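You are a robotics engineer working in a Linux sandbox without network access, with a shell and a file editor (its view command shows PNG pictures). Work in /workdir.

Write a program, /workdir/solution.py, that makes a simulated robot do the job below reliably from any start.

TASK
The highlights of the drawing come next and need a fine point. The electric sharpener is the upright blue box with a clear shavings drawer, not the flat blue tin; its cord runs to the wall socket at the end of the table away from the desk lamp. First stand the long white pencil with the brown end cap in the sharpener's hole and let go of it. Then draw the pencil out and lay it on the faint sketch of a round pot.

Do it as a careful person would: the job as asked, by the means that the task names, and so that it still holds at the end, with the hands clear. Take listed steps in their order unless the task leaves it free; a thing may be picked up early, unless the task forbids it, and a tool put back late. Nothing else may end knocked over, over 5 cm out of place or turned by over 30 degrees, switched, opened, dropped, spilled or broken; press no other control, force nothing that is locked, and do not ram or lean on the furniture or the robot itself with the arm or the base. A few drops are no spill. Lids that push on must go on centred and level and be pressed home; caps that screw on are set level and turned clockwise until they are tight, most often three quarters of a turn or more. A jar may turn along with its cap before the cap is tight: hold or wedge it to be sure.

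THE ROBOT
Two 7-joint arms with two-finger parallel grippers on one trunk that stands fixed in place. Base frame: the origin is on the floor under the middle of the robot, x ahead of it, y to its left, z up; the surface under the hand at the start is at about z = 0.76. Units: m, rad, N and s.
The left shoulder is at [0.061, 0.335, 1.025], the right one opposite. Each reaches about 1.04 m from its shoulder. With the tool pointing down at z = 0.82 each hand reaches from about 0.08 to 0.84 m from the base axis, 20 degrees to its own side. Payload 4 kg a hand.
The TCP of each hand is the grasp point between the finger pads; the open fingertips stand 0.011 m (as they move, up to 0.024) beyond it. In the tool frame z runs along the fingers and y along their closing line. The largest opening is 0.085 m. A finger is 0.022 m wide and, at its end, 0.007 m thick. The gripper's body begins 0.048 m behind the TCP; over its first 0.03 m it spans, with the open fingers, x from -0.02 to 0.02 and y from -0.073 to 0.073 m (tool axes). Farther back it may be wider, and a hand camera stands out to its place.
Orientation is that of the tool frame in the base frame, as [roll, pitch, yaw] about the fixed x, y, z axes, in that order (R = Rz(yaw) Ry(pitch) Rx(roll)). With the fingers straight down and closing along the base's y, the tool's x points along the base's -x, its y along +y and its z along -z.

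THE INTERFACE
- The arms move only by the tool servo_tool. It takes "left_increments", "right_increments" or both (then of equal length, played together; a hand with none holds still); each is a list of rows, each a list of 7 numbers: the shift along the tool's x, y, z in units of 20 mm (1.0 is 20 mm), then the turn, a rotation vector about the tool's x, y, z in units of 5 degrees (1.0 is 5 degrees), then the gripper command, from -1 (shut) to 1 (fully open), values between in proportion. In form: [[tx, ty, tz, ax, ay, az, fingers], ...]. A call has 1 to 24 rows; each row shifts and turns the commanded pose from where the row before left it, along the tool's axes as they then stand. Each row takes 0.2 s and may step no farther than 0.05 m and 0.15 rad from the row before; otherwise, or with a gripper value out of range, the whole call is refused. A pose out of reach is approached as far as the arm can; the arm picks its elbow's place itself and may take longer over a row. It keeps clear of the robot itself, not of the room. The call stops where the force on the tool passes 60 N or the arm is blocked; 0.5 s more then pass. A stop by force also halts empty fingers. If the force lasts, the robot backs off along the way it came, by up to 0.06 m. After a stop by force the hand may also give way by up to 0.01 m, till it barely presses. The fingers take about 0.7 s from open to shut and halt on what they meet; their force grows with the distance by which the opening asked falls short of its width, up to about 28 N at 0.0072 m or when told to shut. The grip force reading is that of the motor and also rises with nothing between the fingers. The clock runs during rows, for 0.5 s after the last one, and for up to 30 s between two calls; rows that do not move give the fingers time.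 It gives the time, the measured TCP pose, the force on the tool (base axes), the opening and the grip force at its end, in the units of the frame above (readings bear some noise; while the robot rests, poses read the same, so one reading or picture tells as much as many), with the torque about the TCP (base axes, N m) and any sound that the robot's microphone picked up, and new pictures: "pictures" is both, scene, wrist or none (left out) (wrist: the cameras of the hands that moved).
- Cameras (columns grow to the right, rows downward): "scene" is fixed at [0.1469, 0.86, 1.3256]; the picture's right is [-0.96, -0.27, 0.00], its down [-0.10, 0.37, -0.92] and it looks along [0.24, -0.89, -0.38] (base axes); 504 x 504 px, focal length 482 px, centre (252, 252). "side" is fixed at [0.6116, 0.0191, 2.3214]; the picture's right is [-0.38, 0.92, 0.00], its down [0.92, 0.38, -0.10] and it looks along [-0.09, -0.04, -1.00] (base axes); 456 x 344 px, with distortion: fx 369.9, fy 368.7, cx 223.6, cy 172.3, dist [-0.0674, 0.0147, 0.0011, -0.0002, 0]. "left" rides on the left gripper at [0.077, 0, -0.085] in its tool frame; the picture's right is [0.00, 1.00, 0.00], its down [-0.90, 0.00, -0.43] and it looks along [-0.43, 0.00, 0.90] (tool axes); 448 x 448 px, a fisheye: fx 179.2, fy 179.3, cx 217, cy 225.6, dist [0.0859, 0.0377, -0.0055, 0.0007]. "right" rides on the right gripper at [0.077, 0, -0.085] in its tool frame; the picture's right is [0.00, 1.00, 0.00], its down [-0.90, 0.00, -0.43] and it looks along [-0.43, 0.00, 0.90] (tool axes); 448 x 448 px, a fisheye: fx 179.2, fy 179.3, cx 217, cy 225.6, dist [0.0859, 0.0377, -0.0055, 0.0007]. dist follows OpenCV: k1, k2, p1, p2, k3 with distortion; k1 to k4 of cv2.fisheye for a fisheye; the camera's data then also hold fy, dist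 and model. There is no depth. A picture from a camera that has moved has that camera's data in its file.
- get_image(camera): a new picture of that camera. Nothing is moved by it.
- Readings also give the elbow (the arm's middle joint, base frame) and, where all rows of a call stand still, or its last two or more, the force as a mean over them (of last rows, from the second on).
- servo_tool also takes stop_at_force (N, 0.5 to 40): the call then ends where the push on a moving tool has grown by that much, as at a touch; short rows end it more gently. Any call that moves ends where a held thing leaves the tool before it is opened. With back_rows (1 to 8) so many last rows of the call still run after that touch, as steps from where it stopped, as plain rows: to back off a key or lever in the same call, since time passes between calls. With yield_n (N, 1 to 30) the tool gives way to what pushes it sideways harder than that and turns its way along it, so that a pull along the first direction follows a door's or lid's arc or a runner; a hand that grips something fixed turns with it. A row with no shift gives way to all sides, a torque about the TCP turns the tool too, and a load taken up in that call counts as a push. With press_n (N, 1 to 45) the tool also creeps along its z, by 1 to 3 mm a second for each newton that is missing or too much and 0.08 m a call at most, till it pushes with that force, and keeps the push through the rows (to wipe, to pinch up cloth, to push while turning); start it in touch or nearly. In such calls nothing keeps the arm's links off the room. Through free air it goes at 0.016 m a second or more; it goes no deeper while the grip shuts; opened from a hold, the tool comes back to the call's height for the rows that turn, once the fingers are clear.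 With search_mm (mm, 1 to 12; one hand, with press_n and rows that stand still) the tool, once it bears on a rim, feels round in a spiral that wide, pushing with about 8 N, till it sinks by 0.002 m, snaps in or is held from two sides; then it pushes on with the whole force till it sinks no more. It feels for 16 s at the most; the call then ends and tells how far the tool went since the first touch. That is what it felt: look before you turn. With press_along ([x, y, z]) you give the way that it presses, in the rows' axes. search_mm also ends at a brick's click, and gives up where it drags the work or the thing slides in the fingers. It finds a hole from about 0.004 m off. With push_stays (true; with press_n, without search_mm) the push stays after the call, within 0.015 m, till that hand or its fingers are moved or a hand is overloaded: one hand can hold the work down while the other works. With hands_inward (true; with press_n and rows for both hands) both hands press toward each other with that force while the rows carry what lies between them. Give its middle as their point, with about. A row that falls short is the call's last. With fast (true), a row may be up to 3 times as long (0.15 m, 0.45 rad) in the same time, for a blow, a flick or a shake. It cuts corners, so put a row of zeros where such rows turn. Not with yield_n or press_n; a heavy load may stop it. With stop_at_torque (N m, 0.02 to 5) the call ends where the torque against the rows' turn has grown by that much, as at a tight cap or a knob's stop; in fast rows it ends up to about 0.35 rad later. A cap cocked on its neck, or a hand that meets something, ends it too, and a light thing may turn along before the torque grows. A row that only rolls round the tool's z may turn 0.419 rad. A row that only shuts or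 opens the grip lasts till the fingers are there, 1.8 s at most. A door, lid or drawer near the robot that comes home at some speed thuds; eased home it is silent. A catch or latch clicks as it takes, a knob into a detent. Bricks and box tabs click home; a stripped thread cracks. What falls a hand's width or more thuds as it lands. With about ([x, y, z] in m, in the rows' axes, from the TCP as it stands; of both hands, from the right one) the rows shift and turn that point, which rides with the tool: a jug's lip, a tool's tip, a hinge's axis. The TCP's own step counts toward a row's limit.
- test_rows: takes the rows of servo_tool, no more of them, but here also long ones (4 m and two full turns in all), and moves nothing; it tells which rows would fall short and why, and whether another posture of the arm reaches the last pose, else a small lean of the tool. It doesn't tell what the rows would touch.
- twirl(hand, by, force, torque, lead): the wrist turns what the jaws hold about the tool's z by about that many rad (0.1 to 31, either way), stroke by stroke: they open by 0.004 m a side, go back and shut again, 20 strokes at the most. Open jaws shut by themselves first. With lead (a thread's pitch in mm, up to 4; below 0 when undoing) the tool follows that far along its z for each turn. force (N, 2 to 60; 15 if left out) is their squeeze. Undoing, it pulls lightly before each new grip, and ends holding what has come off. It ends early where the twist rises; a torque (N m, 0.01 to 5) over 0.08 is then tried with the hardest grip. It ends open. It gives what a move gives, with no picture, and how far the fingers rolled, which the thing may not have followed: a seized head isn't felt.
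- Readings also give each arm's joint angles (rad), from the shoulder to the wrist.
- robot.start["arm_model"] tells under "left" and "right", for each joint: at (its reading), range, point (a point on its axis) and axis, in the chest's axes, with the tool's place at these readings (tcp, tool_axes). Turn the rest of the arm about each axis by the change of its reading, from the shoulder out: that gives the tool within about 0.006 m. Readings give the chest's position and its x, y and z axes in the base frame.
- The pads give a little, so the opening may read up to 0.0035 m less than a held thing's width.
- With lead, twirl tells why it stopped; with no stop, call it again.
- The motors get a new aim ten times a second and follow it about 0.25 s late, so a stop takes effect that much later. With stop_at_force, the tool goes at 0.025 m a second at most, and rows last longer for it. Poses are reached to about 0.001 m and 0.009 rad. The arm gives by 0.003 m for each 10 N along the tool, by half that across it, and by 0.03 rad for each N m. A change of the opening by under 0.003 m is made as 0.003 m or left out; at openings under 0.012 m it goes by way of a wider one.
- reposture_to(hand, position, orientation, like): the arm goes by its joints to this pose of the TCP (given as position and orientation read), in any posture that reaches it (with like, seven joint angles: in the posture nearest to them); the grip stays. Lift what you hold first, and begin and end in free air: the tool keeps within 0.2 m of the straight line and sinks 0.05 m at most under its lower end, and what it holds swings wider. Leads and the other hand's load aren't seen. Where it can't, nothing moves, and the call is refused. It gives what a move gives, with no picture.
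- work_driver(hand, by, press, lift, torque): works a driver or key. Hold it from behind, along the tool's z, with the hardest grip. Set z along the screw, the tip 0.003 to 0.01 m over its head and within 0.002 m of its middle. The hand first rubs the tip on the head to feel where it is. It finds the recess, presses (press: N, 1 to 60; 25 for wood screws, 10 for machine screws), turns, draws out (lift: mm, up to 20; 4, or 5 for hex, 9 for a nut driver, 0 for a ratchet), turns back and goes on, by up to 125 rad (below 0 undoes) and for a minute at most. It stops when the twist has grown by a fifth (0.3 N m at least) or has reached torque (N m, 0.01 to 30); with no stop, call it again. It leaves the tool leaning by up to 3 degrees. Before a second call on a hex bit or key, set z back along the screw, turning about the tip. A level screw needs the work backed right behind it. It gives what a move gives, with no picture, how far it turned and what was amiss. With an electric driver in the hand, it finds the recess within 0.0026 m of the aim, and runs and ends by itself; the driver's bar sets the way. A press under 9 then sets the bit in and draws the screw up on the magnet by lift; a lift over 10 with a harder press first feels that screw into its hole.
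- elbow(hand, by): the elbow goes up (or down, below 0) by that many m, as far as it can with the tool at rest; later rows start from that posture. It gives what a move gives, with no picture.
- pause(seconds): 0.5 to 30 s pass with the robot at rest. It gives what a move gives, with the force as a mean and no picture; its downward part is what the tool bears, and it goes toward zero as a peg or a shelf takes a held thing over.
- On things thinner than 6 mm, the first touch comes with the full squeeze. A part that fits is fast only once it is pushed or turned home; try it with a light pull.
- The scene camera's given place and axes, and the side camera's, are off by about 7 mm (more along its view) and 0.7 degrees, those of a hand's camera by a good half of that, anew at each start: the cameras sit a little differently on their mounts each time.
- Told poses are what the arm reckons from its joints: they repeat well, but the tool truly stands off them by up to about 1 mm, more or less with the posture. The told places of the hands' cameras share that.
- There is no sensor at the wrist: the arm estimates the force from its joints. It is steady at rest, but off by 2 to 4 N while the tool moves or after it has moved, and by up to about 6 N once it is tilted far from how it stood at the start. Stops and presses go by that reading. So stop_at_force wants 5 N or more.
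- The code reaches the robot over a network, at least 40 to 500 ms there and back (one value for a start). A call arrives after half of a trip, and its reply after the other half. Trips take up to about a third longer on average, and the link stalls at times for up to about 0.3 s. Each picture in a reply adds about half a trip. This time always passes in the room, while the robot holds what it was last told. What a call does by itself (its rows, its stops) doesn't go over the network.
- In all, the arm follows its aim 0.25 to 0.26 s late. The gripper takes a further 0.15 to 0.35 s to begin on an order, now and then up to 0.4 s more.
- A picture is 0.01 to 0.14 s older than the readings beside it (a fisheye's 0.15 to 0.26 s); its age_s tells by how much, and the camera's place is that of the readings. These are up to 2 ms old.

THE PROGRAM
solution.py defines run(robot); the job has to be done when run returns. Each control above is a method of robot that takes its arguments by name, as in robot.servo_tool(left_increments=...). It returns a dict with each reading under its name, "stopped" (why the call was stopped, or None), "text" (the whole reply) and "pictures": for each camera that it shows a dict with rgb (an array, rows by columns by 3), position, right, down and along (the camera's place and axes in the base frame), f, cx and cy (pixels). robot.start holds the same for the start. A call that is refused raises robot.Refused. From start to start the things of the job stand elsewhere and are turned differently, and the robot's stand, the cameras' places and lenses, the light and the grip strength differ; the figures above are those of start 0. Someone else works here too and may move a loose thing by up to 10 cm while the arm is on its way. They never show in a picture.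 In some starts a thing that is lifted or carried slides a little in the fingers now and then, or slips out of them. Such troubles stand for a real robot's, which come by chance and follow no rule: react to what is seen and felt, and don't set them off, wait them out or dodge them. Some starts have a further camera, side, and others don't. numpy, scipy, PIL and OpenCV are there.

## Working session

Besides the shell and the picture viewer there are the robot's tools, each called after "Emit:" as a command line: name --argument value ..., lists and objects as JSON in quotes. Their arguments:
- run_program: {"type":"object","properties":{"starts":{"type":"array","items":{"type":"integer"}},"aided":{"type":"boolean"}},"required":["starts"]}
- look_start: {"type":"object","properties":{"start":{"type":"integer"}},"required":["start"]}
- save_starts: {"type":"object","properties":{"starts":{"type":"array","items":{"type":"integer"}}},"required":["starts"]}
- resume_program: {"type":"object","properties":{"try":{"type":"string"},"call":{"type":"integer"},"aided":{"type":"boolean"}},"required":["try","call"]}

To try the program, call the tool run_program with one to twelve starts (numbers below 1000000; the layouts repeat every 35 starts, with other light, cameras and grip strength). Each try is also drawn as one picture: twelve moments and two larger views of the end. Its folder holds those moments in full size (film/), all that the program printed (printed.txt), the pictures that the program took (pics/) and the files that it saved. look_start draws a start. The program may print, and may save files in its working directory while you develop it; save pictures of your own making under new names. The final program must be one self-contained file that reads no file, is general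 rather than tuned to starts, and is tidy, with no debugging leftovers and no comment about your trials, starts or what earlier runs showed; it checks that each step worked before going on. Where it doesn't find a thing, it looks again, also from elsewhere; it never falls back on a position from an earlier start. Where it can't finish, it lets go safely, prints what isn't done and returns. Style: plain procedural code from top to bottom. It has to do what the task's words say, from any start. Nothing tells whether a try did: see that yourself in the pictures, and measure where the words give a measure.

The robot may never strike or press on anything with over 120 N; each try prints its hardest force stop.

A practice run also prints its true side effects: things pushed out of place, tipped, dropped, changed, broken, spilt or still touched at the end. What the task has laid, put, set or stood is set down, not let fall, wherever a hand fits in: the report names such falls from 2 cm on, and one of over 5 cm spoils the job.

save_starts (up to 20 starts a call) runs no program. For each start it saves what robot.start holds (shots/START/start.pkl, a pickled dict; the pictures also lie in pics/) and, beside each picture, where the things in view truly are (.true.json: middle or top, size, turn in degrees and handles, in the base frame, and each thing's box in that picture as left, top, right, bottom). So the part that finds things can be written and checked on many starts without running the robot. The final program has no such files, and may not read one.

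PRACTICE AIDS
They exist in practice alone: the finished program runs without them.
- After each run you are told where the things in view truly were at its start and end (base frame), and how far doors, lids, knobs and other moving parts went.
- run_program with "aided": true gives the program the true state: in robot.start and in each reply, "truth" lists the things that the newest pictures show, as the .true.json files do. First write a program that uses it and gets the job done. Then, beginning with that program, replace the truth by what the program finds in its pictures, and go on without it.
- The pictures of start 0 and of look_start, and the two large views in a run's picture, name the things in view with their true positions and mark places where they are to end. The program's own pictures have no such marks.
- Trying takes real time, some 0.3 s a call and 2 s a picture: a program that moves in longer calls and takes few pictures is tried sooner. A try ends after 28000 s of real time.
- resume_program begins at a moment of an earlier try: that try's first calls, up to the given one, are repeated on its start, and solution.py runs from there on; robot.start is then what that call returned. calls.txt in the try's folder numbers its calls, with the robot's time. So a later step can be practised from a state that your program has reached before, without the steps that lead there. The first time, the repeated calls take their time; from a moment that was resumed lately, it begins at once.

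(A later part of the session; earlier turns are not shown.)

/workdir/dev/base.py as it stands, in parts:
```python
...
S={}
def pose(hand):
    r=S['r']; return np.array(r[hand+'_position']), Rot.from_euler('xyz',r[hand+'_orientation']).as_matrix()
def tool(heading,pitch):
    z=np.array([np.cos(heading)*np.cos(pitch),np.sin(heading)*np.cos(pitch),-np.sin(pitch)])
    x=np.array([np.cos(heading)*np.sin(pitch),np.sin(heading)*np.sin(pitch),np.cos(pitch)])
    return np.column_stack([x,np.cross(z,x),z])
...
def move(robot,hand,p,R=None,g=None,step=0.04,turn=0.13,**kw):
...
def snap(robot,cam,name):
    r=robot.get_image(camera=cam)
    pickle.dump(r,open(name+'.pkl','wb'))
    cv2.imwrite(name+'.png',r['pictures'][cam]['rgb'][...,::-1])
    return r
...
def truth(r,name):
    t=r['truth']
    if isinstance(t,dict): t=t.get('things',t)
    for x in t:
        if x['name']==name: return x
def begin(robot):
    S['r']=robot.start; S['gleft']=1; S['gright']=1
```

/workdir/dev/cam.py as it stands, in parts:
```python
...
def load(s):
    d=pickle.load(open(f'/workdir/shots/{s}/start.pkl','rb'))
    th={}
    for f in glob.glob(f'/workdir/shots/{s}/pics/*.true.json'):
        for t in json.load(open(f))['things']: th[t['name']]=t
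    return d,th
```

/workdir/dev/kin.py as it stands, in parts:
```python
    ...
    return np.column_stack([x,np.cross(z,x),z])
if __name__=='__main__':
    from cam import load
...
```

```bash
cd /workdir; ls runs/002_start0 runs/002_start0/*/ | head -90 | tr '\n' ' '; grep -v '^left_\|^right_\|^chest' runs/002_start0/printed.txt | cut -c1-330 | head -60
```

```text
runs/002_start0: a_above.pkl a_above.png b_low.pkl b_low.png c_grip.pkl c_grip.png calls.txt d_lift.pkl d_lift.png e_45.pkl e_45.png f_35.pkl f_35.png film film.png g_back.pkl g_back.png h_over.pkl h_over.png h_scene.pkl h_scene.png i_over.pkl i_over.png j_in.pkl j_in.png j_scene.pkl j_scene.png k_open.pkl k_open.png l_back.pkl l_back.png m_back.pkl m_back.png n_out.pkl n_out.png o_sk.pkl o_sk.png p_end.pkl p_end.png pics printed.txt solution.py  runs/002_start0/film/: 00_0s.png 01_12s.png 02_19s.png 03_31s.png 04_37s.png 05_37s.png 06_48s.png 07_54s.png 08_66s.png 09_79s.png 10_85s.png 11_91s.png  runs/002_start0/pics/: 000_left.json 000_left.png 000_right.json 000_right.png 000_scene.json 000_scene.png 000_side.json 000_side.png 004_right.json 004_right.png 006_right.json 006_right.png 011_right.json 011_right.png 013_right.json 013_right.png 019_right.json 019_right.png 021_right.json 021_right.png 023_right.json 023_right.png 026_right.json 026_right.png 027_scene.json 027_scene.png 029_right.json 029_right.png 032_right.json 032_right.png 033_scene.json <class 'list'> [{'name': 'white charcoal pencil', 'centre': [0.255, -0.135, 0.764], 'size': [0.162, 0.007, 0.007], 'yaw': -4.0, 'tilt': 0, 'foot_top_z': [0.76, 0.767]}, {'name': 'sharpener', 'top': [0.886, -0.376, 0.825], 'size': [0.009, 0.009], 'yaw': -61.0}, {'name': 'pot sketch', 'centre': [0.652, 0.249, 0.76],
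move left err 0.0013 0.004 t 4.0 p [0.3487, 0.45, 1.0998] o [-3.138, 0.003, -3.141] F [-0.1, -0.4, -0.6] w 0.0853 gf 0.0 q [-1.635, 0.421, -1.735, 1.66, 0.412, 1.552, 3.021] stop None {}
time_s: 4.0
left joints allow a turn about the tool's z of: [0.698, -6.283]
dict_keys(['stopped', 'text', 'time_s', 'left_position', 'left_orientation', 'left_ft_force', 'left_ft_torque', 'left_width', 'left_grasp_force', 'left_joint angles', 'left_elbow', 'right_position', 'right_orientation', 'right_ft_force', 'right_ft_torque', 'right_width', 'right_grasp_force', 'right_joint angles', 'right_elbow', 
move right err 0.0010 0.003 t 6.3 p [0.2245, -0.133, 0.9008] o [-3.14, 0.002, 3.072] F [-1.7, -1.0, 0.0] w 0.0853 gf 0.0 q [-0.103, 0.283, -1.154, 2.271, 0.37, 0.789, 1.77] stop None {}
move right err 0.0009 0.004 t 8.2 p [0.2249, -0.1325, 0.8092] o [-3.138, 0.0, 3.07] F [-0.5, -0.8, -0.6] w 0.0304 gf 0.1 q [0.307, 0.499, -0.742, 2.41, 0.784, 0.476, 1.36] stop None {}
move right err 0.0085 0.007 t 12.2 p [0.2253, -0.1324, 0.7835] o [3.136, -0.003, 3.07] F [-0.1, 1.2, 1.0] w 0.0304 gf 0.0 q [0.421, 0.555, -0.586, 2.442, 0.939, 0.363, 1.229] stop stopped in row 16 (right hand): the force on the tool changed by as much as was asked; the commanded pose now lies on the row's line, as far along as 
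time_s: 12.2
right joints allow a turn about the tool's z of: [6.283, -2.269]
stopped in row 16 (right hand): the force on the tool changed by as much as was asked; the commanded pose now lies on the row's line, as far along as the tool got
move right err 0.0004 0.008 t 13.0 p [0.2253, -0.1327, 0.7863] o [-3.138, 0.0, 3.079] F [-0.3, 1.2, -0.4] w 0.0304 gf 0.1 q [0.414, 0.55, -0.607, 2.436, 0.92, 0.387, 1.246] stop None {}
grip t 14.4 p [0.2253, -0.1327, 0.7864] o [-3.138, 0.0, 3.079] F [-0.3, 1.1, -0.4] w 0.0071 gf 28.0 q [0.414, 0.55, -0.607, 2.436, 0.92, 0.387, 1.248] stop None {}
move right err 0.0010 0.003 t 16.2 p [0.2248, -0.1338, 0.9498] o [3.14, 0.002, 3.072] F [1.0, 1.9, -2.7] w 0.0071 gf 27.4 q [-0.403, 0.141, -1.363, 2.173, 0.171, 0.944, 2.014] stop None {}
move right err 0.0007 0.008 t 19.2 p [0.5005, -0.1998, 1.0204] o [3.138, 0.0, 1.864] F [-2.6, 0.0, -0.3] w 0.0071 gf 28.0 q [-0.199, 0.485, -0.766, 1.449, 0.34, 1.34, 1.279] stop None {}
move right err 0.0007 0.003 t 22.8 p [0.5494, -0.1998, 1.0504] o [-3.142, 0.002, -0.047] F [-1.6, 0.8, -1.5] w 0.0071 gf 27.3 q [0.08, 0.504, -0.309, 1.201, 0.147, 1.461, -0.417] stop None {}
move right err 0.0008 0.003 t 24.8 p [0.7003, -0.2495, 1.0494] o [3.142, -0.768, -0.049] F [-3.2, 1.4, -1.8] w 0.0071 gf 28.3 q [0.164, 0.38, -0.063, 1.665, 0.55, 0.398, -0.695] stop None {}
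move right err 0.0013 0.005 t 26.8 p [0.8672, -0.3751, 0.9955] o [-3.136, -0.974, -0.052] F [-0.7, -0.6, -2.1] w 0.0071 gf 28.3 q [-0.11, 0.747, -0.084, 1.377, 0.588, 0.054, -0.541] stop None {}
move right err 0.0013 0.008 t 29.1 p [0.785, -0.371, 1.0157] o [0.834, -1.564, 2.253] F [-0.3, 1.1, -0.3] w 0.0071 gf 28.1 q [0.19, 0.85, 0.367, 1.977, 0.003, -1.229, -0.269] stop None {}
move right err 0.0014 0.005 t 30.6 p [0.8657, -0.3753, 1.0138] o [-3.098, -1.566, -0.094] F [-1.3, 1.0, -2.6] w 0.0071 gf 28.6 q [0.157, 0.93, 0.351, 1.688, 0.009, -1.012, -0.284] stop None {}
move right err 0.0008 0.006 t 31.8 p [0.8647, -0.3745, 0.9906] o [1.717, -1.571, 1.381] F [0.8, 0.6, -2.8] w 0.0071 gf 27.8 q [0.147, 0.981, 0.34, 1.686, 0.005, -1.072, -0.286] stop None {}
move right err 0.0116 0.002 t 36.8 p [0.8644, -0.3748, 0.9366] o [-1.572, -1.571, -1.621] F [2.0, 1.5, 0.3] w 0.0071 gf 27.5 q [0.152, 1.098, 0.34, 1.663, -0.045, -1.154, -0.286] stop stopped in row 21 (right hand): the force on the tool changed by as much as was asked; the commanded pose now lies on the row's line, as far along
time_s: 36.8
right joints allow a turn about the tool's z of: [5.236, -5.411]
stopped in row 21 (right hand): the force on the tool changed by as much as was asked; the commanded pose now lies on the row's line, as far along as the tool got
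{'name': 'white charcoal pencil', 'centre': [0.887, -0.376, 0.906], 'size': [0.162, 0.007, 0.007], 'yaw': 154.0, 'tilt': 90, 'foot_top_z': [0.825, 0.987]} {'name': 'sharpener', 'top': [0.886, -0.376, 0.825], 'size': [0.009, 0.009], 'yaw': -61.0}
grip t 38.5 p [0.8643, -0.3748, 0.9364] o [1.365, -1.571, 1.726] F [1.9, 1.5, -0.6] w 0.04 gf 0.0 q [0.152, 1.098, 0.34, 1.663, -0.045, -1.154, -0.286] stop None {}
time_s: 38.5
right joints allow a turn about the tool's z of: [5.236, -5.411]
{'name': 'white charcoal pencil', 'centre': [0.89, -0.382, 0.906], 'size': [0.162, 0.007, 0.007], 'yaw': 125.0, 'tilt': 85, 'foot_top_z': [0.824, 0.987]} {'name': 'sharpener', 'top': [0.886, -0.376, 0.825], 'size': [0.009, 0.009], 'yaw': -61.0}
move right err 0.0004 0.005 t 40.2 p [0.8046, -0.3715, 0.9368] o [-2.801, -1.567, -0.393] F [0.9, -0.4, -2.6] w 0.0853 gf 0.0 q [0.168, 1.049, 0.333, 1.88, -0.047, -1.314, -0.278] stop None {}
['time_s: 43.1']
['time_s: 45.7']
['time_s: 48.3']
['time_s: 50.9']
{'name': 'white charcoal pencil', 'centre': [0.89, -0.382, 0.906], 'size': [0.162, 0.007, 0.007], 'yaw': 125.0, 'tilt': 85, 'foot_top_z': [0.824, 0.987]} {'name': 'sharpener', 'top': [0.886, -0.376, 0.825], 'size': [0.009, 0.009], 'yaw': -61.0}
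move right err 0.0005 0.006 t 52.7 p [0.864, -0.3745, 0.9366] o [-0.513, -1.565, -2.679] F [0.2, 0.9, -1.6] w 0.0403 gf 0.0 q [0.147, 1.1, 0.328, 1.663, -0.047, -1.162, -0.276] stop None {}
grip t 54.1 p [0.8639, -0.3745, 0.9366] o [-0.518, -1.565, -2.674] F [0.2, 0.8, -1.6] w 0.0 gf 19.9 q [0.147, 1.1, 0.328, 1.663, -0.047, -1.162, -0.276] stop None {}
move right err 0.0010 0.001 t 56.5 p [0.865, -0.3741, 1.0169] o [3.051, -1.571, 0.04] F [1.8, 0.7, -2.7] w 0.0 gf 19.9 q [0.162, 0.927, 0.356, 1.691, 0.009, -1.014, -0.286] stop None {}
move right err 0.0021 0.005 t 60.0 p [0.7003, -0.1018, 1.049] o [3.14, -0.771, -0.044] F [-1.5, -0.1, -2.2] w 0.0 gf 19.7 q [1.086, 0.628, 0.979, 1.511, -0.407, 0.522, -0.175] stop None {}
move right err 0.1445 0.336 t 64.0 p [0.687, 0.1101, 0.9895] o [3.107, -0.307, 0.173] F [-0.1, 0.5, -1.2] w 0.0 gf 19.6 q [0.702, 1.183, 0.756, 0.047, -0.565, 1.667, -0.461] stop None {}
move right err 0.2255 0.324 t 66.1 p [0.6857, 0.1144, 0.9809] o [3.112, -0.298, 0.18] F [-0.1, -0.3, -0.4] w 0.0 gf 19.6 q [0.702, 1.196, 0.787, 0.04, -0.611, 1.665, -0.459] stop None {}
move right err 0.0950 0.037 t 86.9 p [0.6787, 0.1914, 0.8505] o [3.131, -0.33, 0.18] F [-0.1, -0.1, 0.6] w 0.0 gf 19.6 q [0.805, 1.395, 1.784, 0.03, -1.587, 1.485, -0.588] stop None {}
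move right err 0.0003 0.000 t 87.9 p [0.6785, 0.1912, 0.8526] o [3.131, -0.33, 0.18] F [-0.6, -0.3, -0.7] w 0.0 gf 19.6 q [0.805, 1.391, 1.784, 0.03, -1.587, 1.487, -0.586] stop None {}
grip t 89.5 p [0.6783, 0.1923, 0.8526] o [3.131, -0.332, 0.179] F [-0.9, -0.5, -1.2] w 0.0301 gf 0.0 q [0.806, 1.393, 1.784, 0.03, -1.587, 1.485, -0.588] stop None {}
move right err 0.1403 0.005 t 90.5 p [0.6786, 0.1915, 0.8623] o [3.135, -0.335, 0.18] F [-0.9, -0.1, -1.5] w 0.0301 gf 0.1 q [0.805, 1.379, 1.778, 0.03, -1.581, 1.494, -0.585] stop None {}
```

View /workdir/runs/002_start0/film.png

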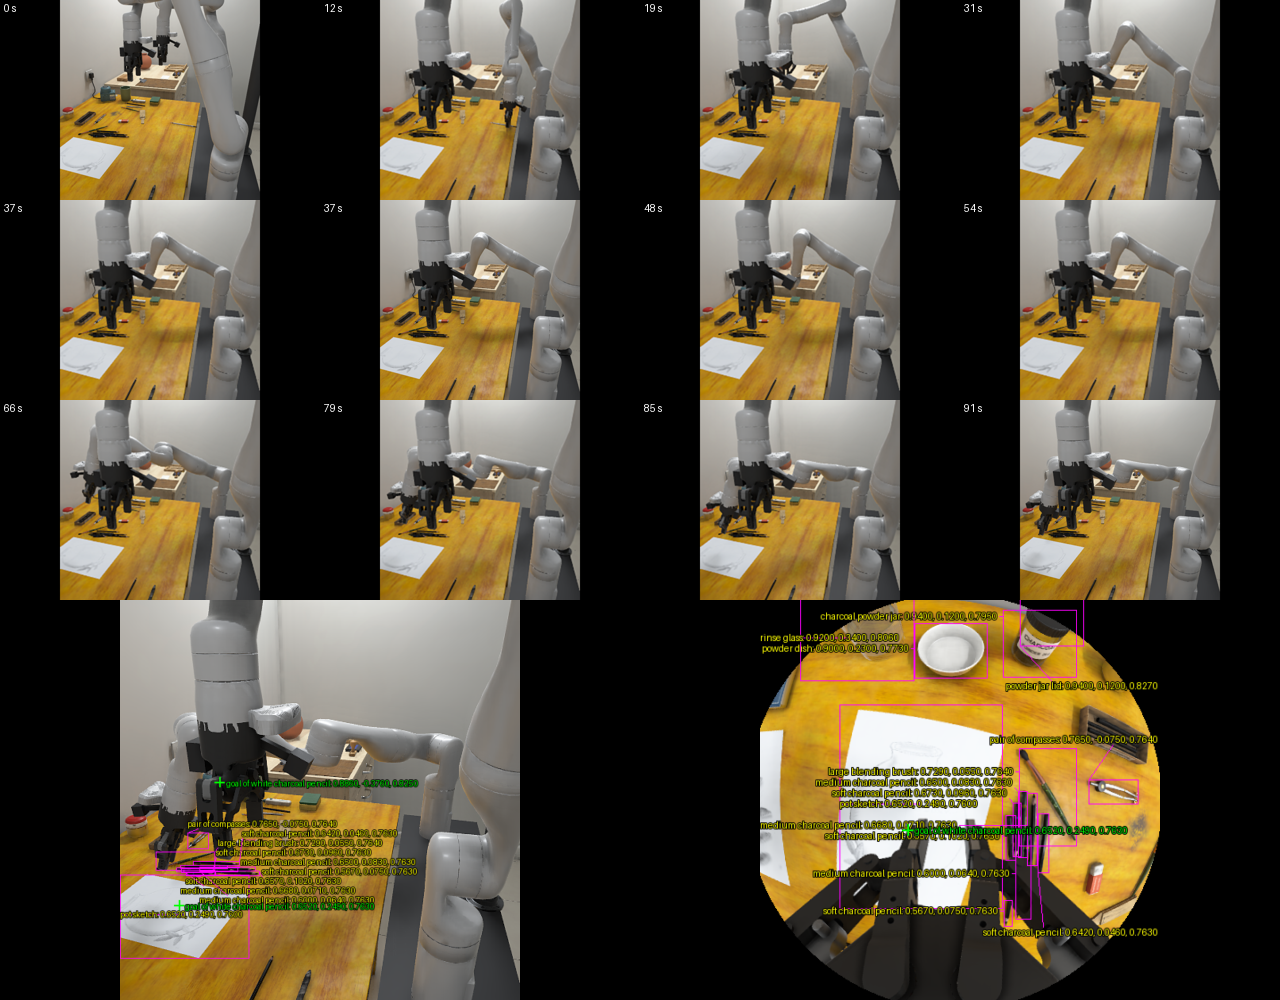

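```bash
cd /workdir; cat > dev/mos.py <<'E'
import sys,cv2,numpy as np
def mos(files,out,cols=4,size=448):
    ims=[]
    for f in files:
        i=cv2.imread(f); s=size/max(i.shape[:2]); i=cv2.resize(i,None,fx=s,fy=s,interpolation=cv2.INTER_CUBIC if s>1 else cv2.INTER_AREA)
        b=np.zeros((size,size,3),np.uint8); b[:i.shape[0],:i.shape[1]]=i[:size,:size]
        cv2.putText(b,'/'.join(f.split('/')[-1:])[:-4],(3,14),0,0.5,(0,255,0),1); ims.append(b)
    while len(ims)%cols: ims.append(np.zeros_like(ims[0]))
    cv2.imwrite(out,np.vstack([np.hstack(ims[i:i+cols]) for i in range(0,len(ims),cols)]))
if __name__=='__main__': mos(sys.argv[3:],'/workdir/view/m.png',int(sys.argv[1]),int(sys.argv[2]))
E
cd runs/002_start0; python3 ../../dev/mos.py 4 448 a_above.png b_low.png c_grip.png d_lift.png e_45.png f_35.png g_back.png h_over.png i_over.png j_in.png k_open.png l_back.png
```

```text
(no output)
```

View /workdir/view/m.png

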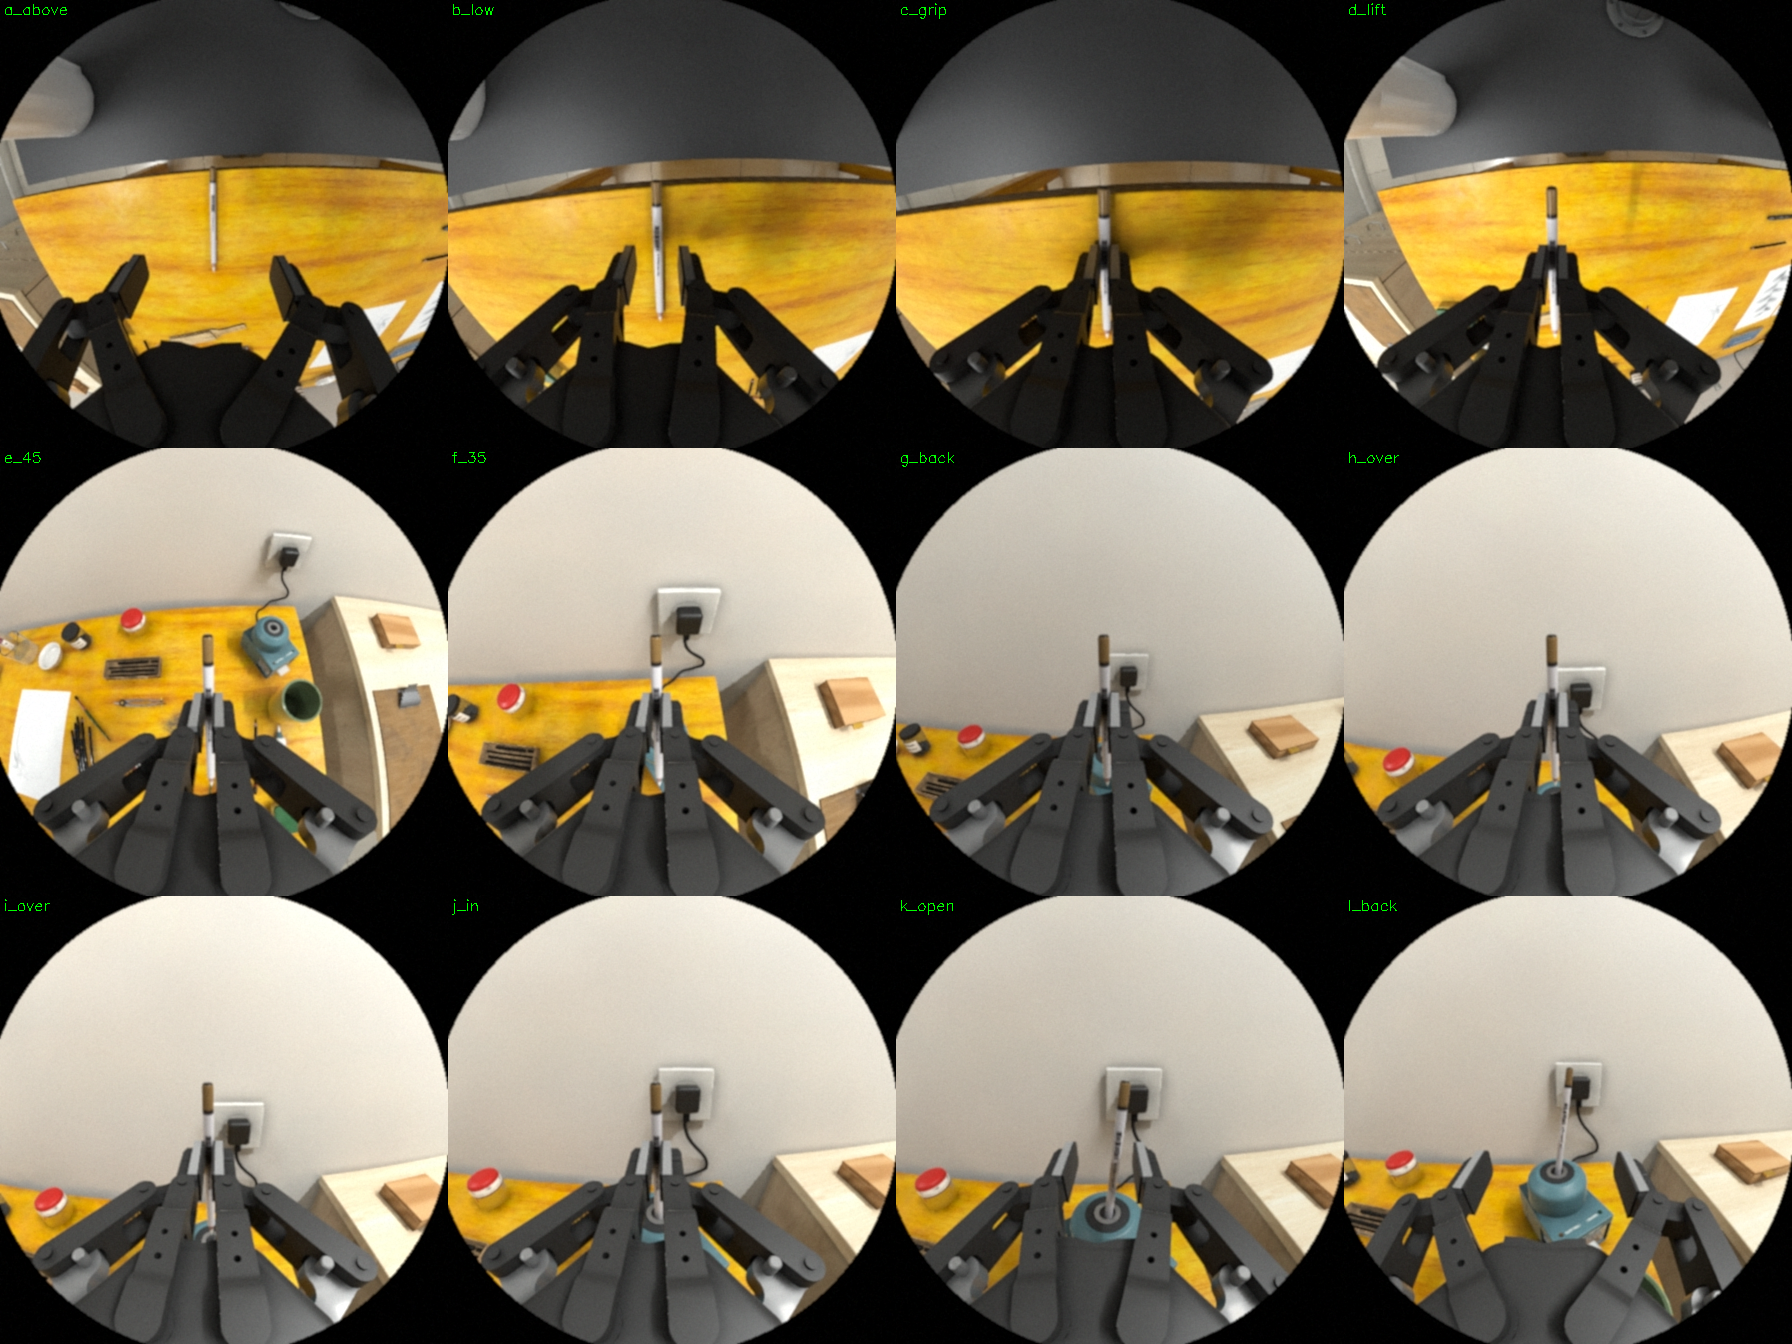

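```bash
cd /workdir/runs/002_start0; python3 - <<'E'
import pickle,glob,cv2,numpy as np
th={}
for f in sorted(glob.glob('*.pkl')):
    r=pickle.load(open(f,'rb'))
    for t in r['truth']: th[t['name']]=t
for k,v in th.items(): print(k,{a:b for a,b in v.items() if a in('centre','top','size','foot_top_z')})
print(r.keys())
def crop(f,x0,y0,w,h,s=5):
    return cv2.resize(cv2.imread(f+'.png')[y0:y0+h,x0:x0+w],None,fx=s,fy=s,interpolation=cv2.INTER_CUBIC)
cv2.imwrite('/workdir/view/z.png',np.hstack([crop('b_low',190,175,40,180),crop('d_lift',188,175,40,180),crop('e_45',188,175,40,180),crop('i_over',188,175,40,180),crop('j_in',188,175,40,180),crop('k_open',175,175,80,180),crop('l_back',170,165,90,180)]))
E
```

```text
white charcoal pencil {'centre': [0.89, -0.382, 0.906], 'size': [0.162, 0.007, 0.007], 'foot_top_z': [0.824, 0.987]}
sharpener {'top': [0.886, -0.376, 0.825], 'size': [0.009, 0.009]}
pot sketch {'centre': [0.652, 0.249, 0.76]}
sandpaper block {'centre': [0.52, -0.17, 0.764], 'size': [0.18, 0.036, 0.009], 'foot_top_z': [0.76, 0.769]}
medium charcoal pencil {'centre': [0.6, 0.064, 0.763], 'size': [0.154, 0.007, 0.007], 'foot_top_z': [0.76, 0.767]}
paper blending stump {'centre': [0.29, 0.4, 0.766], 'size': [0.127, 0.011, 0.011], 'foot_top_z': [0.76, 0.771]}
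vinyl eraser {'centre': [0.61, -0.08, 0.766], 'size': [0.06, 0.022, 0.012], 'foot_top_z': [0.76, 0.771]}
sponge {'centre': [0.505, -0.41, 0.776]}
soft charcoal pencil {'centre': [0.567, 0.075, 0.763], 'size': [0.123, 0.007, 0.007], 'foot_top_z': [0.76, 0.767]}
thin paper stump {'centre': [0.63, -0.295, 0.764], 'size': [0.118, 0.007, 0.007], 'foot_top_z': [0.76, 0.767]}
small blending brush {'centre': [0.64, -0.25, 0.764], 'size': [0.157, 0.009, 0.009], 'foot_top_z': [0.76, 0.769]}
pencil pot {'centre': [0.74, -0.41, 0.81], 'size': [0.08, 0.078, 0.1], 'foot_top_z': [0.76, 0.86]}
hard charcoal pencil {'centre': [0.64, -0.335, 0.763], 'size': [0.168, 0.007, 0.007], 'foot_top_z': [0.76, 0.767]}
electric eraser {'centre': [0.637, -0.39, 0.769], 'size': [0.125, 0.024, 0.019], 'foot_top_z': [0.76, 0.779]}
electric pencil sharpener {'centre': [0.876, -0.382, 0.812], 'size': [0.08, 0.11, 0.105], 'foot_top_z': [0.76, 0.865]}
compass leg {'centre': [0.77, -0.085, 0.763]}
shavings tray {'centre': [0.857, -0.393, 0.787], 'size': [0.069, 0.096, 0.039], 'foot_top_z': [0.768, 0.807]}
pair of compasses {'centre': [0.765, -0.075, 0.764], 'size': [0.134, 0.019, 0.007], 'foot_top_z': [0.76, 0.768]}
electric pencil sharpener plug {'centre': [1.035, -0.42, 0.93], 'size': [0.036, 0.04, 0.043], 'foot_top_z': [0.91, 0.95]}
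electric pencil sharpener cord {'centre': [1.013, -0.417, 0.798]}
spent charcoal stub {'centre': [0.866, -0.108, 0.764], 'size': [0.02, 0.006, 0.006], 'foot_top_z': [0.761, 0.767]}
dial {'centre': [0.97, -0.05, 0.808]}
large blending brush {'centre': [0.729, 0.055, 0.764], 'size': [0.163, 0.009, 0.009], 'foot_top_z': [0.76, 0.769]}
powder jar lid {'centre': [0.94, 0.12, 0.827], 'size': [0.055, 0.054, 0.012], 'foot_top_z': [0.821, 0.833]}
willow charcoal stick {'centre': [0.833, -0.05, 0.764], 'size': [0.132, 0.006, 0.006], 'foot_top_z': [0.761, 0.767]}
powder dish {'centre': [0.9, 0.23, 0.773], 'size': [0.086, 0.084, 0.025], 'foot_top_z': [0.76, 0.785]}
charcoal powder jar {'centre': [0.94, 0.12, 0.795], 'size': [0.054, 0.054, 0.07], 'foot_top_z': [0.76, 0.83]}
rinse glass {'centre': [0.92, 0.34, 0.806], 'size': [0.08, 0.078, 0.092], 'foot_top_z': [0.76, 0.852]}
dict_keys(['stopped', 'text', 'taken', 'truth', 'pictures'])
```

View /workdir/view/z.png

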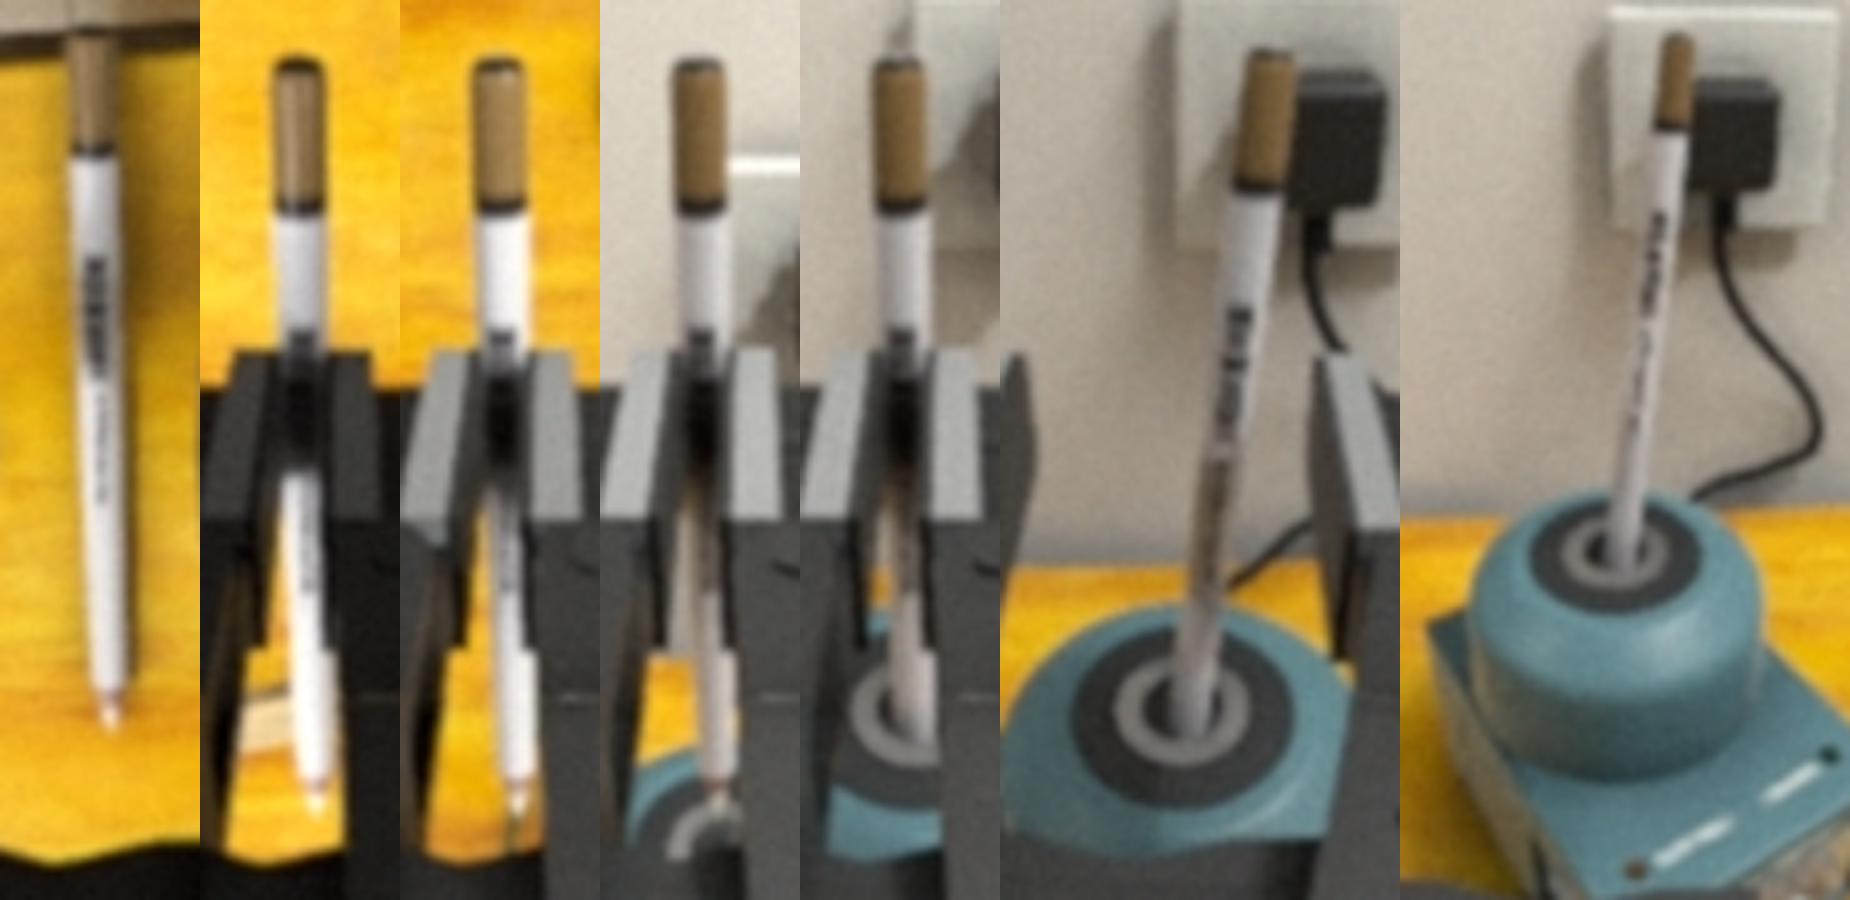

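```bash
cd /workdir; sed -n 20,34p runs/002_start0/calls.txt | cut -c1-150
cat > dev/e2.py <<'E'
def run(robot):
    begin(robot); S['gright']=-1
    import builtins
    global note
    note=lambda *a:None
    sh=np.array([0.886,-0.376,0.825]); h=np.arctan2(sh[1]+0.335,sh[0]-0.06); f=np.array([np.cos(h),np.sin(h),0]); l=np.array([-f[1],f[0],0])
    R=tool(h,0)
    for df,dl in [(0,0.002),(0,-0.002),(0.002,0),(-0.002,0),(0,0.004),(0,-0.004),(0.004,0),(-0.004,0),(0,0.006),(0.006,0),(-0.006,0),(0,0.008)]:
        b=sh+(df-0.021)*f+dl*l
        move(robot,'right',b+[0,0,0.162],R); move(robot,'right',b+[0,0,0.160],R)
        r=robot.get_image(camera='right'); t0=truth(r,'white charcoal pencil'); s0=truth(r,'sharpener')
        move(robot,'right',b+[0,0,0.10],R,step=0.003,stop_at_force=5)
        r=snap(robot,'right','in_%d_%d'%(df*1000,dl*1000)); t=truth(r,'white charcoal pencil'); s=truth(r,'sharpener')
        print(df,dl,'before',t0['centre'],t0['tilt'],'after',pose('right')[0],S['r']['right_ft_force'],t['centre'],t['tilt'],t['yaw'],s and s['top'],s and s['yaw'])
        move(robot,'right',pose('right')[0]*[1,1,0]+[0,0,0.99],R,step=0.01)
        if s: sh=np.array(s['top'])
E
cat dev/base.py dev/e2.py > solution.py
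```

```text
20 30.6 s servo_tool
21 30.7 s get_image
22 30.9 s get_image
23 31.8 s servo_tool
24 31.9 s get_image
25 36.8 s servo_tool
26 36.9 s get_image
27 37.1 s get_image
28 38.5 s servo_tool
29 38.6 s get_image
30 40.2 s servo_tool
31 40.4 s get_image
32 43.1 s pause
33 45.7 s pause
34 48.3 s pause
```

Emit:
resume_program --try "002_start0" --call 28 --aided true

```text
start 0: the program ran to its end; ended at 145 s after 72 calls; force stops 0; side effects: none; picture: runs/003_start0/film.png
truly, at the start (base frame, m): white charcoal pencil middle [0.255, -0.135, 0.764], turned -4.0 degrees; sharpener top [0.886, -0.376, 0.825], turned -61.0 degrees; pot sketch middle [0.652, 0.249, 0.76], its own corners [[0.509, 0.361, 0.76], [0.499, 0.151, 0.76], [0.796, 0.138, 0.76], [0.805, 0.347, 0.76]], 100% lying open; soft charcoal pencil middle [0.567, 0.075, 0.763], turned -170.0 degrees; sandpaper block middle [0.52, -0.17, 0.764], turned -70.0 degrees; medium charcoal pencil middle [0.6, 0.064, 0.763], turned -168.0 degrees; sponge middle [0.505, -0.41, 0.776]; soft charcoal pencil middle [0.642, 0.046, 0.763], turned -170.0 degrees; medium charcoal pencil middle [0.65, 0.083, 0.763], turned -168.0 degrees; soft charcoal pencil middle [0.657, 0.102, 0.763], turned -163.0 degrees; medium charcoal pencil middle [0.668, 0.071, 0.763], turned 12.0 degrees; soft charcoal pencil middle [0.673, 0.096, 0.763], turned -168.0 degrees; vinyl eraser middle [0.61, -0.08, 0.766], turned 15.0 degrees; thin paper stump middle [0.63, -0.295, 0.764], turned 5.0 degrees; small blending brush middle [0.64, -0.25, 0.764], turned -13.0 degrees; hard charcoal pencil middle [0.64, -0.335, 0.763], turned -4.0 degrees
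truly, at the end (base frame, m): white charcoal pencil middle [0.889, -0.382, 0.906], turned 115.0 degrees; sharpener top [0.886, -0.376, 0.825], turned -61.0 degrees; pot sketch middle [0.652, 0.249, 0.76], its own corners [[0.509, 0.361, 0.76], [0.499, 0.151, 0.76], [0.796, 0.138, 0.76], [0.805, 0.347, 0.76]], 100% lying open; electric pencil sharpener middle [0.876, -0.382, 0.812], turned -61.0 degrees; electric pencil sharpener plug middle [1.035, -0.42, 0.93], turned -90.0 degrees; shavings tray middle [0.857, -0.393, 0.787], turned -61.0 degrees; pencil pot middle [0.74, -0.41, 0.81], turned -90.0 degrees; electric pencil sharpener cord middle [1.013, -0.417, 0.798]; electric eraser middle [0.637, -0.39, 0.769], turned 0.0 degrees; hard charcoal pencil middle [0.64, -0.335, 0.763], turned -4.0 degrees; thin paper stump middle [0.63, -0.295, 0.764], turned 5.0 degrees; small blending brush middle [0.64, -0.25, 0.764], turned -13.0 degrees; medium charcoal pencil middle [0.37, 0.4, 0.763], turned -90.0 degrees; paper blending stump middle [0.29, 0.4, 0.766], turned -90.0 degrees; compass leg middle [0.77, -0.085, 0.763], turned to 0.0 degrees (shut 0.0, open 45.0); dial middle [0.97, -0.05, 0.808], turned to 0.0 degrees (shut 0.0, open 355.0)
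truly, parts that move: compass leg turns from 0 (shut) to 45 (open) degrees: 0 at the start, 0 to 0 on the way, 0 at the end; dial turns from 0 (shut) to 355 (open) degrees: 0 at the start, 0 to 0 on the way, 0 at the end
0 0.002 before [0.89, -0.382, 0.906] 85 after [ 0.865  -0.3732  0.9249] [-0.1, -0.7, -1.0] [0.89, -0.382, 0.906] 85 125.0 [0.886, -0.376, 0.825] -61.0
0 -0.002 before [0.89, -0.382, 0.906] 85 after [ 0.8652 -0.3768  0.9243] [0.2, 0.3, 0.6] [0.892, -0.381, 0.906] 84 137.0 [0.886, -0.376, 0.825] -61.0
0.002 0 before [0.892, -0.381, 0.906] 84 after [ 0.8659 -0.3742  0.9245] [1.2, -0.1, 0.5] [0.892, -0.381, 0.906] 84 138.0 [0.886, -0.376, 0.825] -61.0
-0.002 0 before [0.892, -0.381, 0.906] 84 after [ 0.8629 -0.3749  0.9265] [1.6, 0.6, -1.1] [0.892, -0.381, 0.906] 84 138.0 [0.886, -0.376, 0.825] -61.0
0 0.004 before [0.892, -0.381, 0.906] 84 after [ 0.8653 -0.3714  0.9239] [0.3, 0.8, -0.1] [0.892, -0.381, 0.906] 84 138.0 [0.886, -0.376, 0.825] -61.0
0 -0.004 before [0.892, -0.381, 0.906] 84 after [ 0.8642 -0.3789  0.9238] [1.6, 0.6, -0.4] [0.892, -0.381, 0.906] 84 138.0 [0.886, -0.376, 0.825] -61.0
0.004 0 before [0.892, -0.381, 0.906] 84 after [ 0.8685 -0.3743  0.9253] [-0.8, 0.8, 0.1] [0.893, -0.382, 0.905] 83 137.0 [0.886, -0.376, 0.825] -61.0
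-0.004 0 before [0.891, -0.381, 0.906] 84 after [ 0.8608 -0.3746  0.9243] [0.5, -0.4, -0.8] [0.891, -0.381, 0.906] 84 135.0 [0.886, -0.376, 0.825] -61.0
0 0.006 before [0.891, -0.381, 0.906] 84 after [ 0.8656 -0.3688  0.9247] [2.0, 1.1, -1.1] [0.891, -0.381, 0.906] 84 135.0 [0.886, -0.376, 0.825] -61.0
0.006 0 before [0.891, -0.381, 0.906] 84 after [ 0.8707 -0.3743  0.9248] [-0.1, 1.9, 1.0] [0.89, -0.383, 0.905] 85 120.0 [0.886, -0.376, 0.825] -61.0
-0.006 0 before [0.889, -0.382, 0.906] 87 after [ 0.8594 -0.3755  0.925 ] [-0.3, 0.0, -0.9] [0.889, -0.382, 0.906] 87 115.0 [0.886, -0.376, 0.825] -61.0
0 0.008 before [0.889, -0.382, 0.906] 87 after [ 0.8658 -0.3663  0.925 ] [0.1, -0.8, -0.4] [0.889, -0.382, 0.906] 87 115.0 [0.886, -0.376, 0.825] -61.0
```

Emit:
resume_program --try "002_start0" --call 23 --aided true

```text
start 0: the program ran to its end; ended at 133 s after 72 calls; force stops 0; side effects: pencil white was dropped, not set down; picture: runs/004_start0/film.png
truly, at the start (base frame, m): white charcoal pencil middle [0.255, -0.135, 0.764], turned -4.0 degrees; sharpener top [0.886, -0.376, 0.825], turned -61.0 degrees; pot sketch middle [0.652, 0.249, 0.76], its own corners [[0.509, 0.361, 0.76], [0.499, 0.151, 0.76], [0.796, 0.138, 0.76], [0.805, 0.347, 0.76]], 100% lying open; soft charcoal pencil middle [0.567, 0.075, 0.763], turned -170.0 degrees; sandpaper block middle [0.52, -0.17, 0.764], turned -70.0 degrees; medium charcoal pencil middle [0.6, 0.064, 0.763], turned -168.0 degrees; sponge middle [0.505, -0.41, 0.776]; soft charcoal pencil middle [0.642, 0.046, 0.763], turned -170.0 degrees; medium charcoal pencil middle [0.65, 0.083, 0.763], turned -168.0 degrees; soft charcoal pencil middle [0.657, 0.102, 0.763], turned -163.0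 degrees; medium charcoal pencil middle [0.668, 0.071, 0.763], turned 12.0 degrees; soft charcoal pencil middle [0.673, 0.096, 0.763], turned -168.0 degrees; vinyl eraser middle [0.61, -0.08, 0.766], turned 15.0 degrees; thin paper stump middle [0.63, -0.295, 0.764], turned 5.0 degrees; small blending brush middle [0.64, -0.25, 0.764], turned -13.0 degrees; hard charcoal pencil middle [0.64, -0.335, 0.763], turned -4.0 degrees
truly, at the end (base frame, m): white charcoal pencil middle [1.007, -0.277, 0.764], turned 119.0 degrees; sharpener top [0.886, -0.376, 0.825], turned -61.0 degrees; pot sketch middle [0.652, 0.249, 0.76], its own corners [[0.509, 0.361, 0.76], [0.499, 0.151, 0.76], [0.796, 0.138, 0.76], [0.805, 0.347, 0.76]], 100% lying open; electric pencil sharpener middle [0.876, -0.382, 0.812], turned -61.0 degrees; electric pencil sharpener plug middle [1.035, -0.42, 0.93], turned -90.0 degrees; shavings tray middle [0.857, -0.393, 0.787], turned -61.0 degrees; pencil pot middle [0.74, -0.41, 0.81], turned -90.0 degrees; electric pencil sharpener cord middle [1.013, -0.417, 0.798]; electric eraser middle [0.637, -0.39, 0.769], turned 0.0 degrees; hard charcoal pencil middle [0.64, -0.335, 0.763], turned -4.0 degrees; thin paper stump middle [0.63, -0.295, 0.764], turned 5.0 degrees; small blending brush middle [0.64, -0.25, 0.764], turned -13.0 degrees; medium charcoal pencil middle [0.37, 0.4, 0.763], turned -90.0 degrees; paper blending stump middle [0.29, 0.4, 0.766], turned -90.0 degrees; compass leg middle [0.77, -0.085, 0.763], turned to 0.0 degrees (shut 0.0, open 45.0); dial middle [0.97, -0.05, 0.808], turned to 0.0 degrees (shut 0.0, open 355.0)
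truly, parts that move: compass leg turns from 0 (shut) to 45 (open) degrees: 0 at the start, 0 to 0 on the way, 0 at the end; dial turns from 0 (shut) to 355 (open) degrees: 0 at the start, 0 to 0 on the way, 0 at the end
0 0.002 before [0.888, -0.375, 0.954] 90 after [ 0.8647 -0.3734  0.9387] [-0.3, -1.9, -2.2] [0.887, -0.375, 0.908] 89 -146.0 [0.886, -0.376, 0.825] -61.0
0 -0.002 before [0.887, -0.377, 0.955] 89 after [ 0.8652 -0.3757  0.9364] [-0.5, 0.0, 0.0] [0.888, -0.377, 0.906] 89 155.0 [0.886, -0.376, 0.825] -61.0
0.002 0 before [0.89, -0.377, 0.954] 89 after [ 0.8674 -0.3743  0.9362] [0.9, 0.4, -0.6] [0.889, -0.375, 0.906] 87 178.0 [0.886, -0.376, 0.825] -61.0
-0.002 0 before [0.884, -0.375, 0.955] 88 after [ 0.8642 -0.3747  0.9364] [0.0, 0.7, 0.1] [0.887, -0.376, 0.906] 89 164.0 [0.886, -0.376, 0.825] -61.0
0 0.004 before [0.888, -0.372, 0.955] 90 after [ 0.8651 -0.3706  0.9528] [-0.2, 0.6, 0.7] [0.948, -0.311, 0.767] 69 117.0 [0.886, -0.376, 0.825] -61.0
0 -0.004 before [1.007, -0.277, 0.764] 133 after [ 0.8647 -0.3784  0.924 ] [0.4, -0.4, -0.2] [1.007, -0.277, 0.764] 133 119.0 [0.886, -0.376, 0.825] -61.0
0.004 0 before [1.007, -0.277, 0.764] 133 after [ 0.8687 -0.3746  0.9236] [0.2, 0.1, 0.9] [1.007, -0.277, 0.764] 133 119.0 [0.886, -0.376, 0.825] -61.0
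-0.004 0 before [1.007, -0.277, 0.764] 133 after [ 0.8613 -0.375   0.9253] [1.3, 0.2, -2.0] [1.007, -0.277, 0.764] 133 119.0 [0.886, -0.376, 0.825] -61.0
0 0.006 before [1.007, -0.277, 0.764] 133 after [ 0.8658 -0.3695  0.925 ] [1.1, 0.0, 0.1] [1.007, -0.277, 0.764] 133 119.0 [0.886, -0.376, 0.825] -61.0
0.006 0 before [1.007, -0.277, 0.764] 133 after [ 0.871  -0.3753  0.9247] [1.3, -1.5, -0.4] [1.007, -0.277, 0.764] 133 119.0 [0.886, -0.376, 0.825] -61.0
-0.006 0 before [1.007, -0.277, 0.764] 133 after [ 0.8594 -0.3726  0.9251] [0.1, -0.9, -0.5] [1.007, -0.277, 0.764] 133 119.0 [0.886, -0.376, 0.825] -61.0
0 0.008 before [1.007, -0.277, 0.764] 133 after [ 0.8645 -0.3666  0.9247] [0.9, 0.1, 1.1] [1.007, -0.277, 0.764] 133 119.0 [0.886, -0.376, 0.825] -61.0
```

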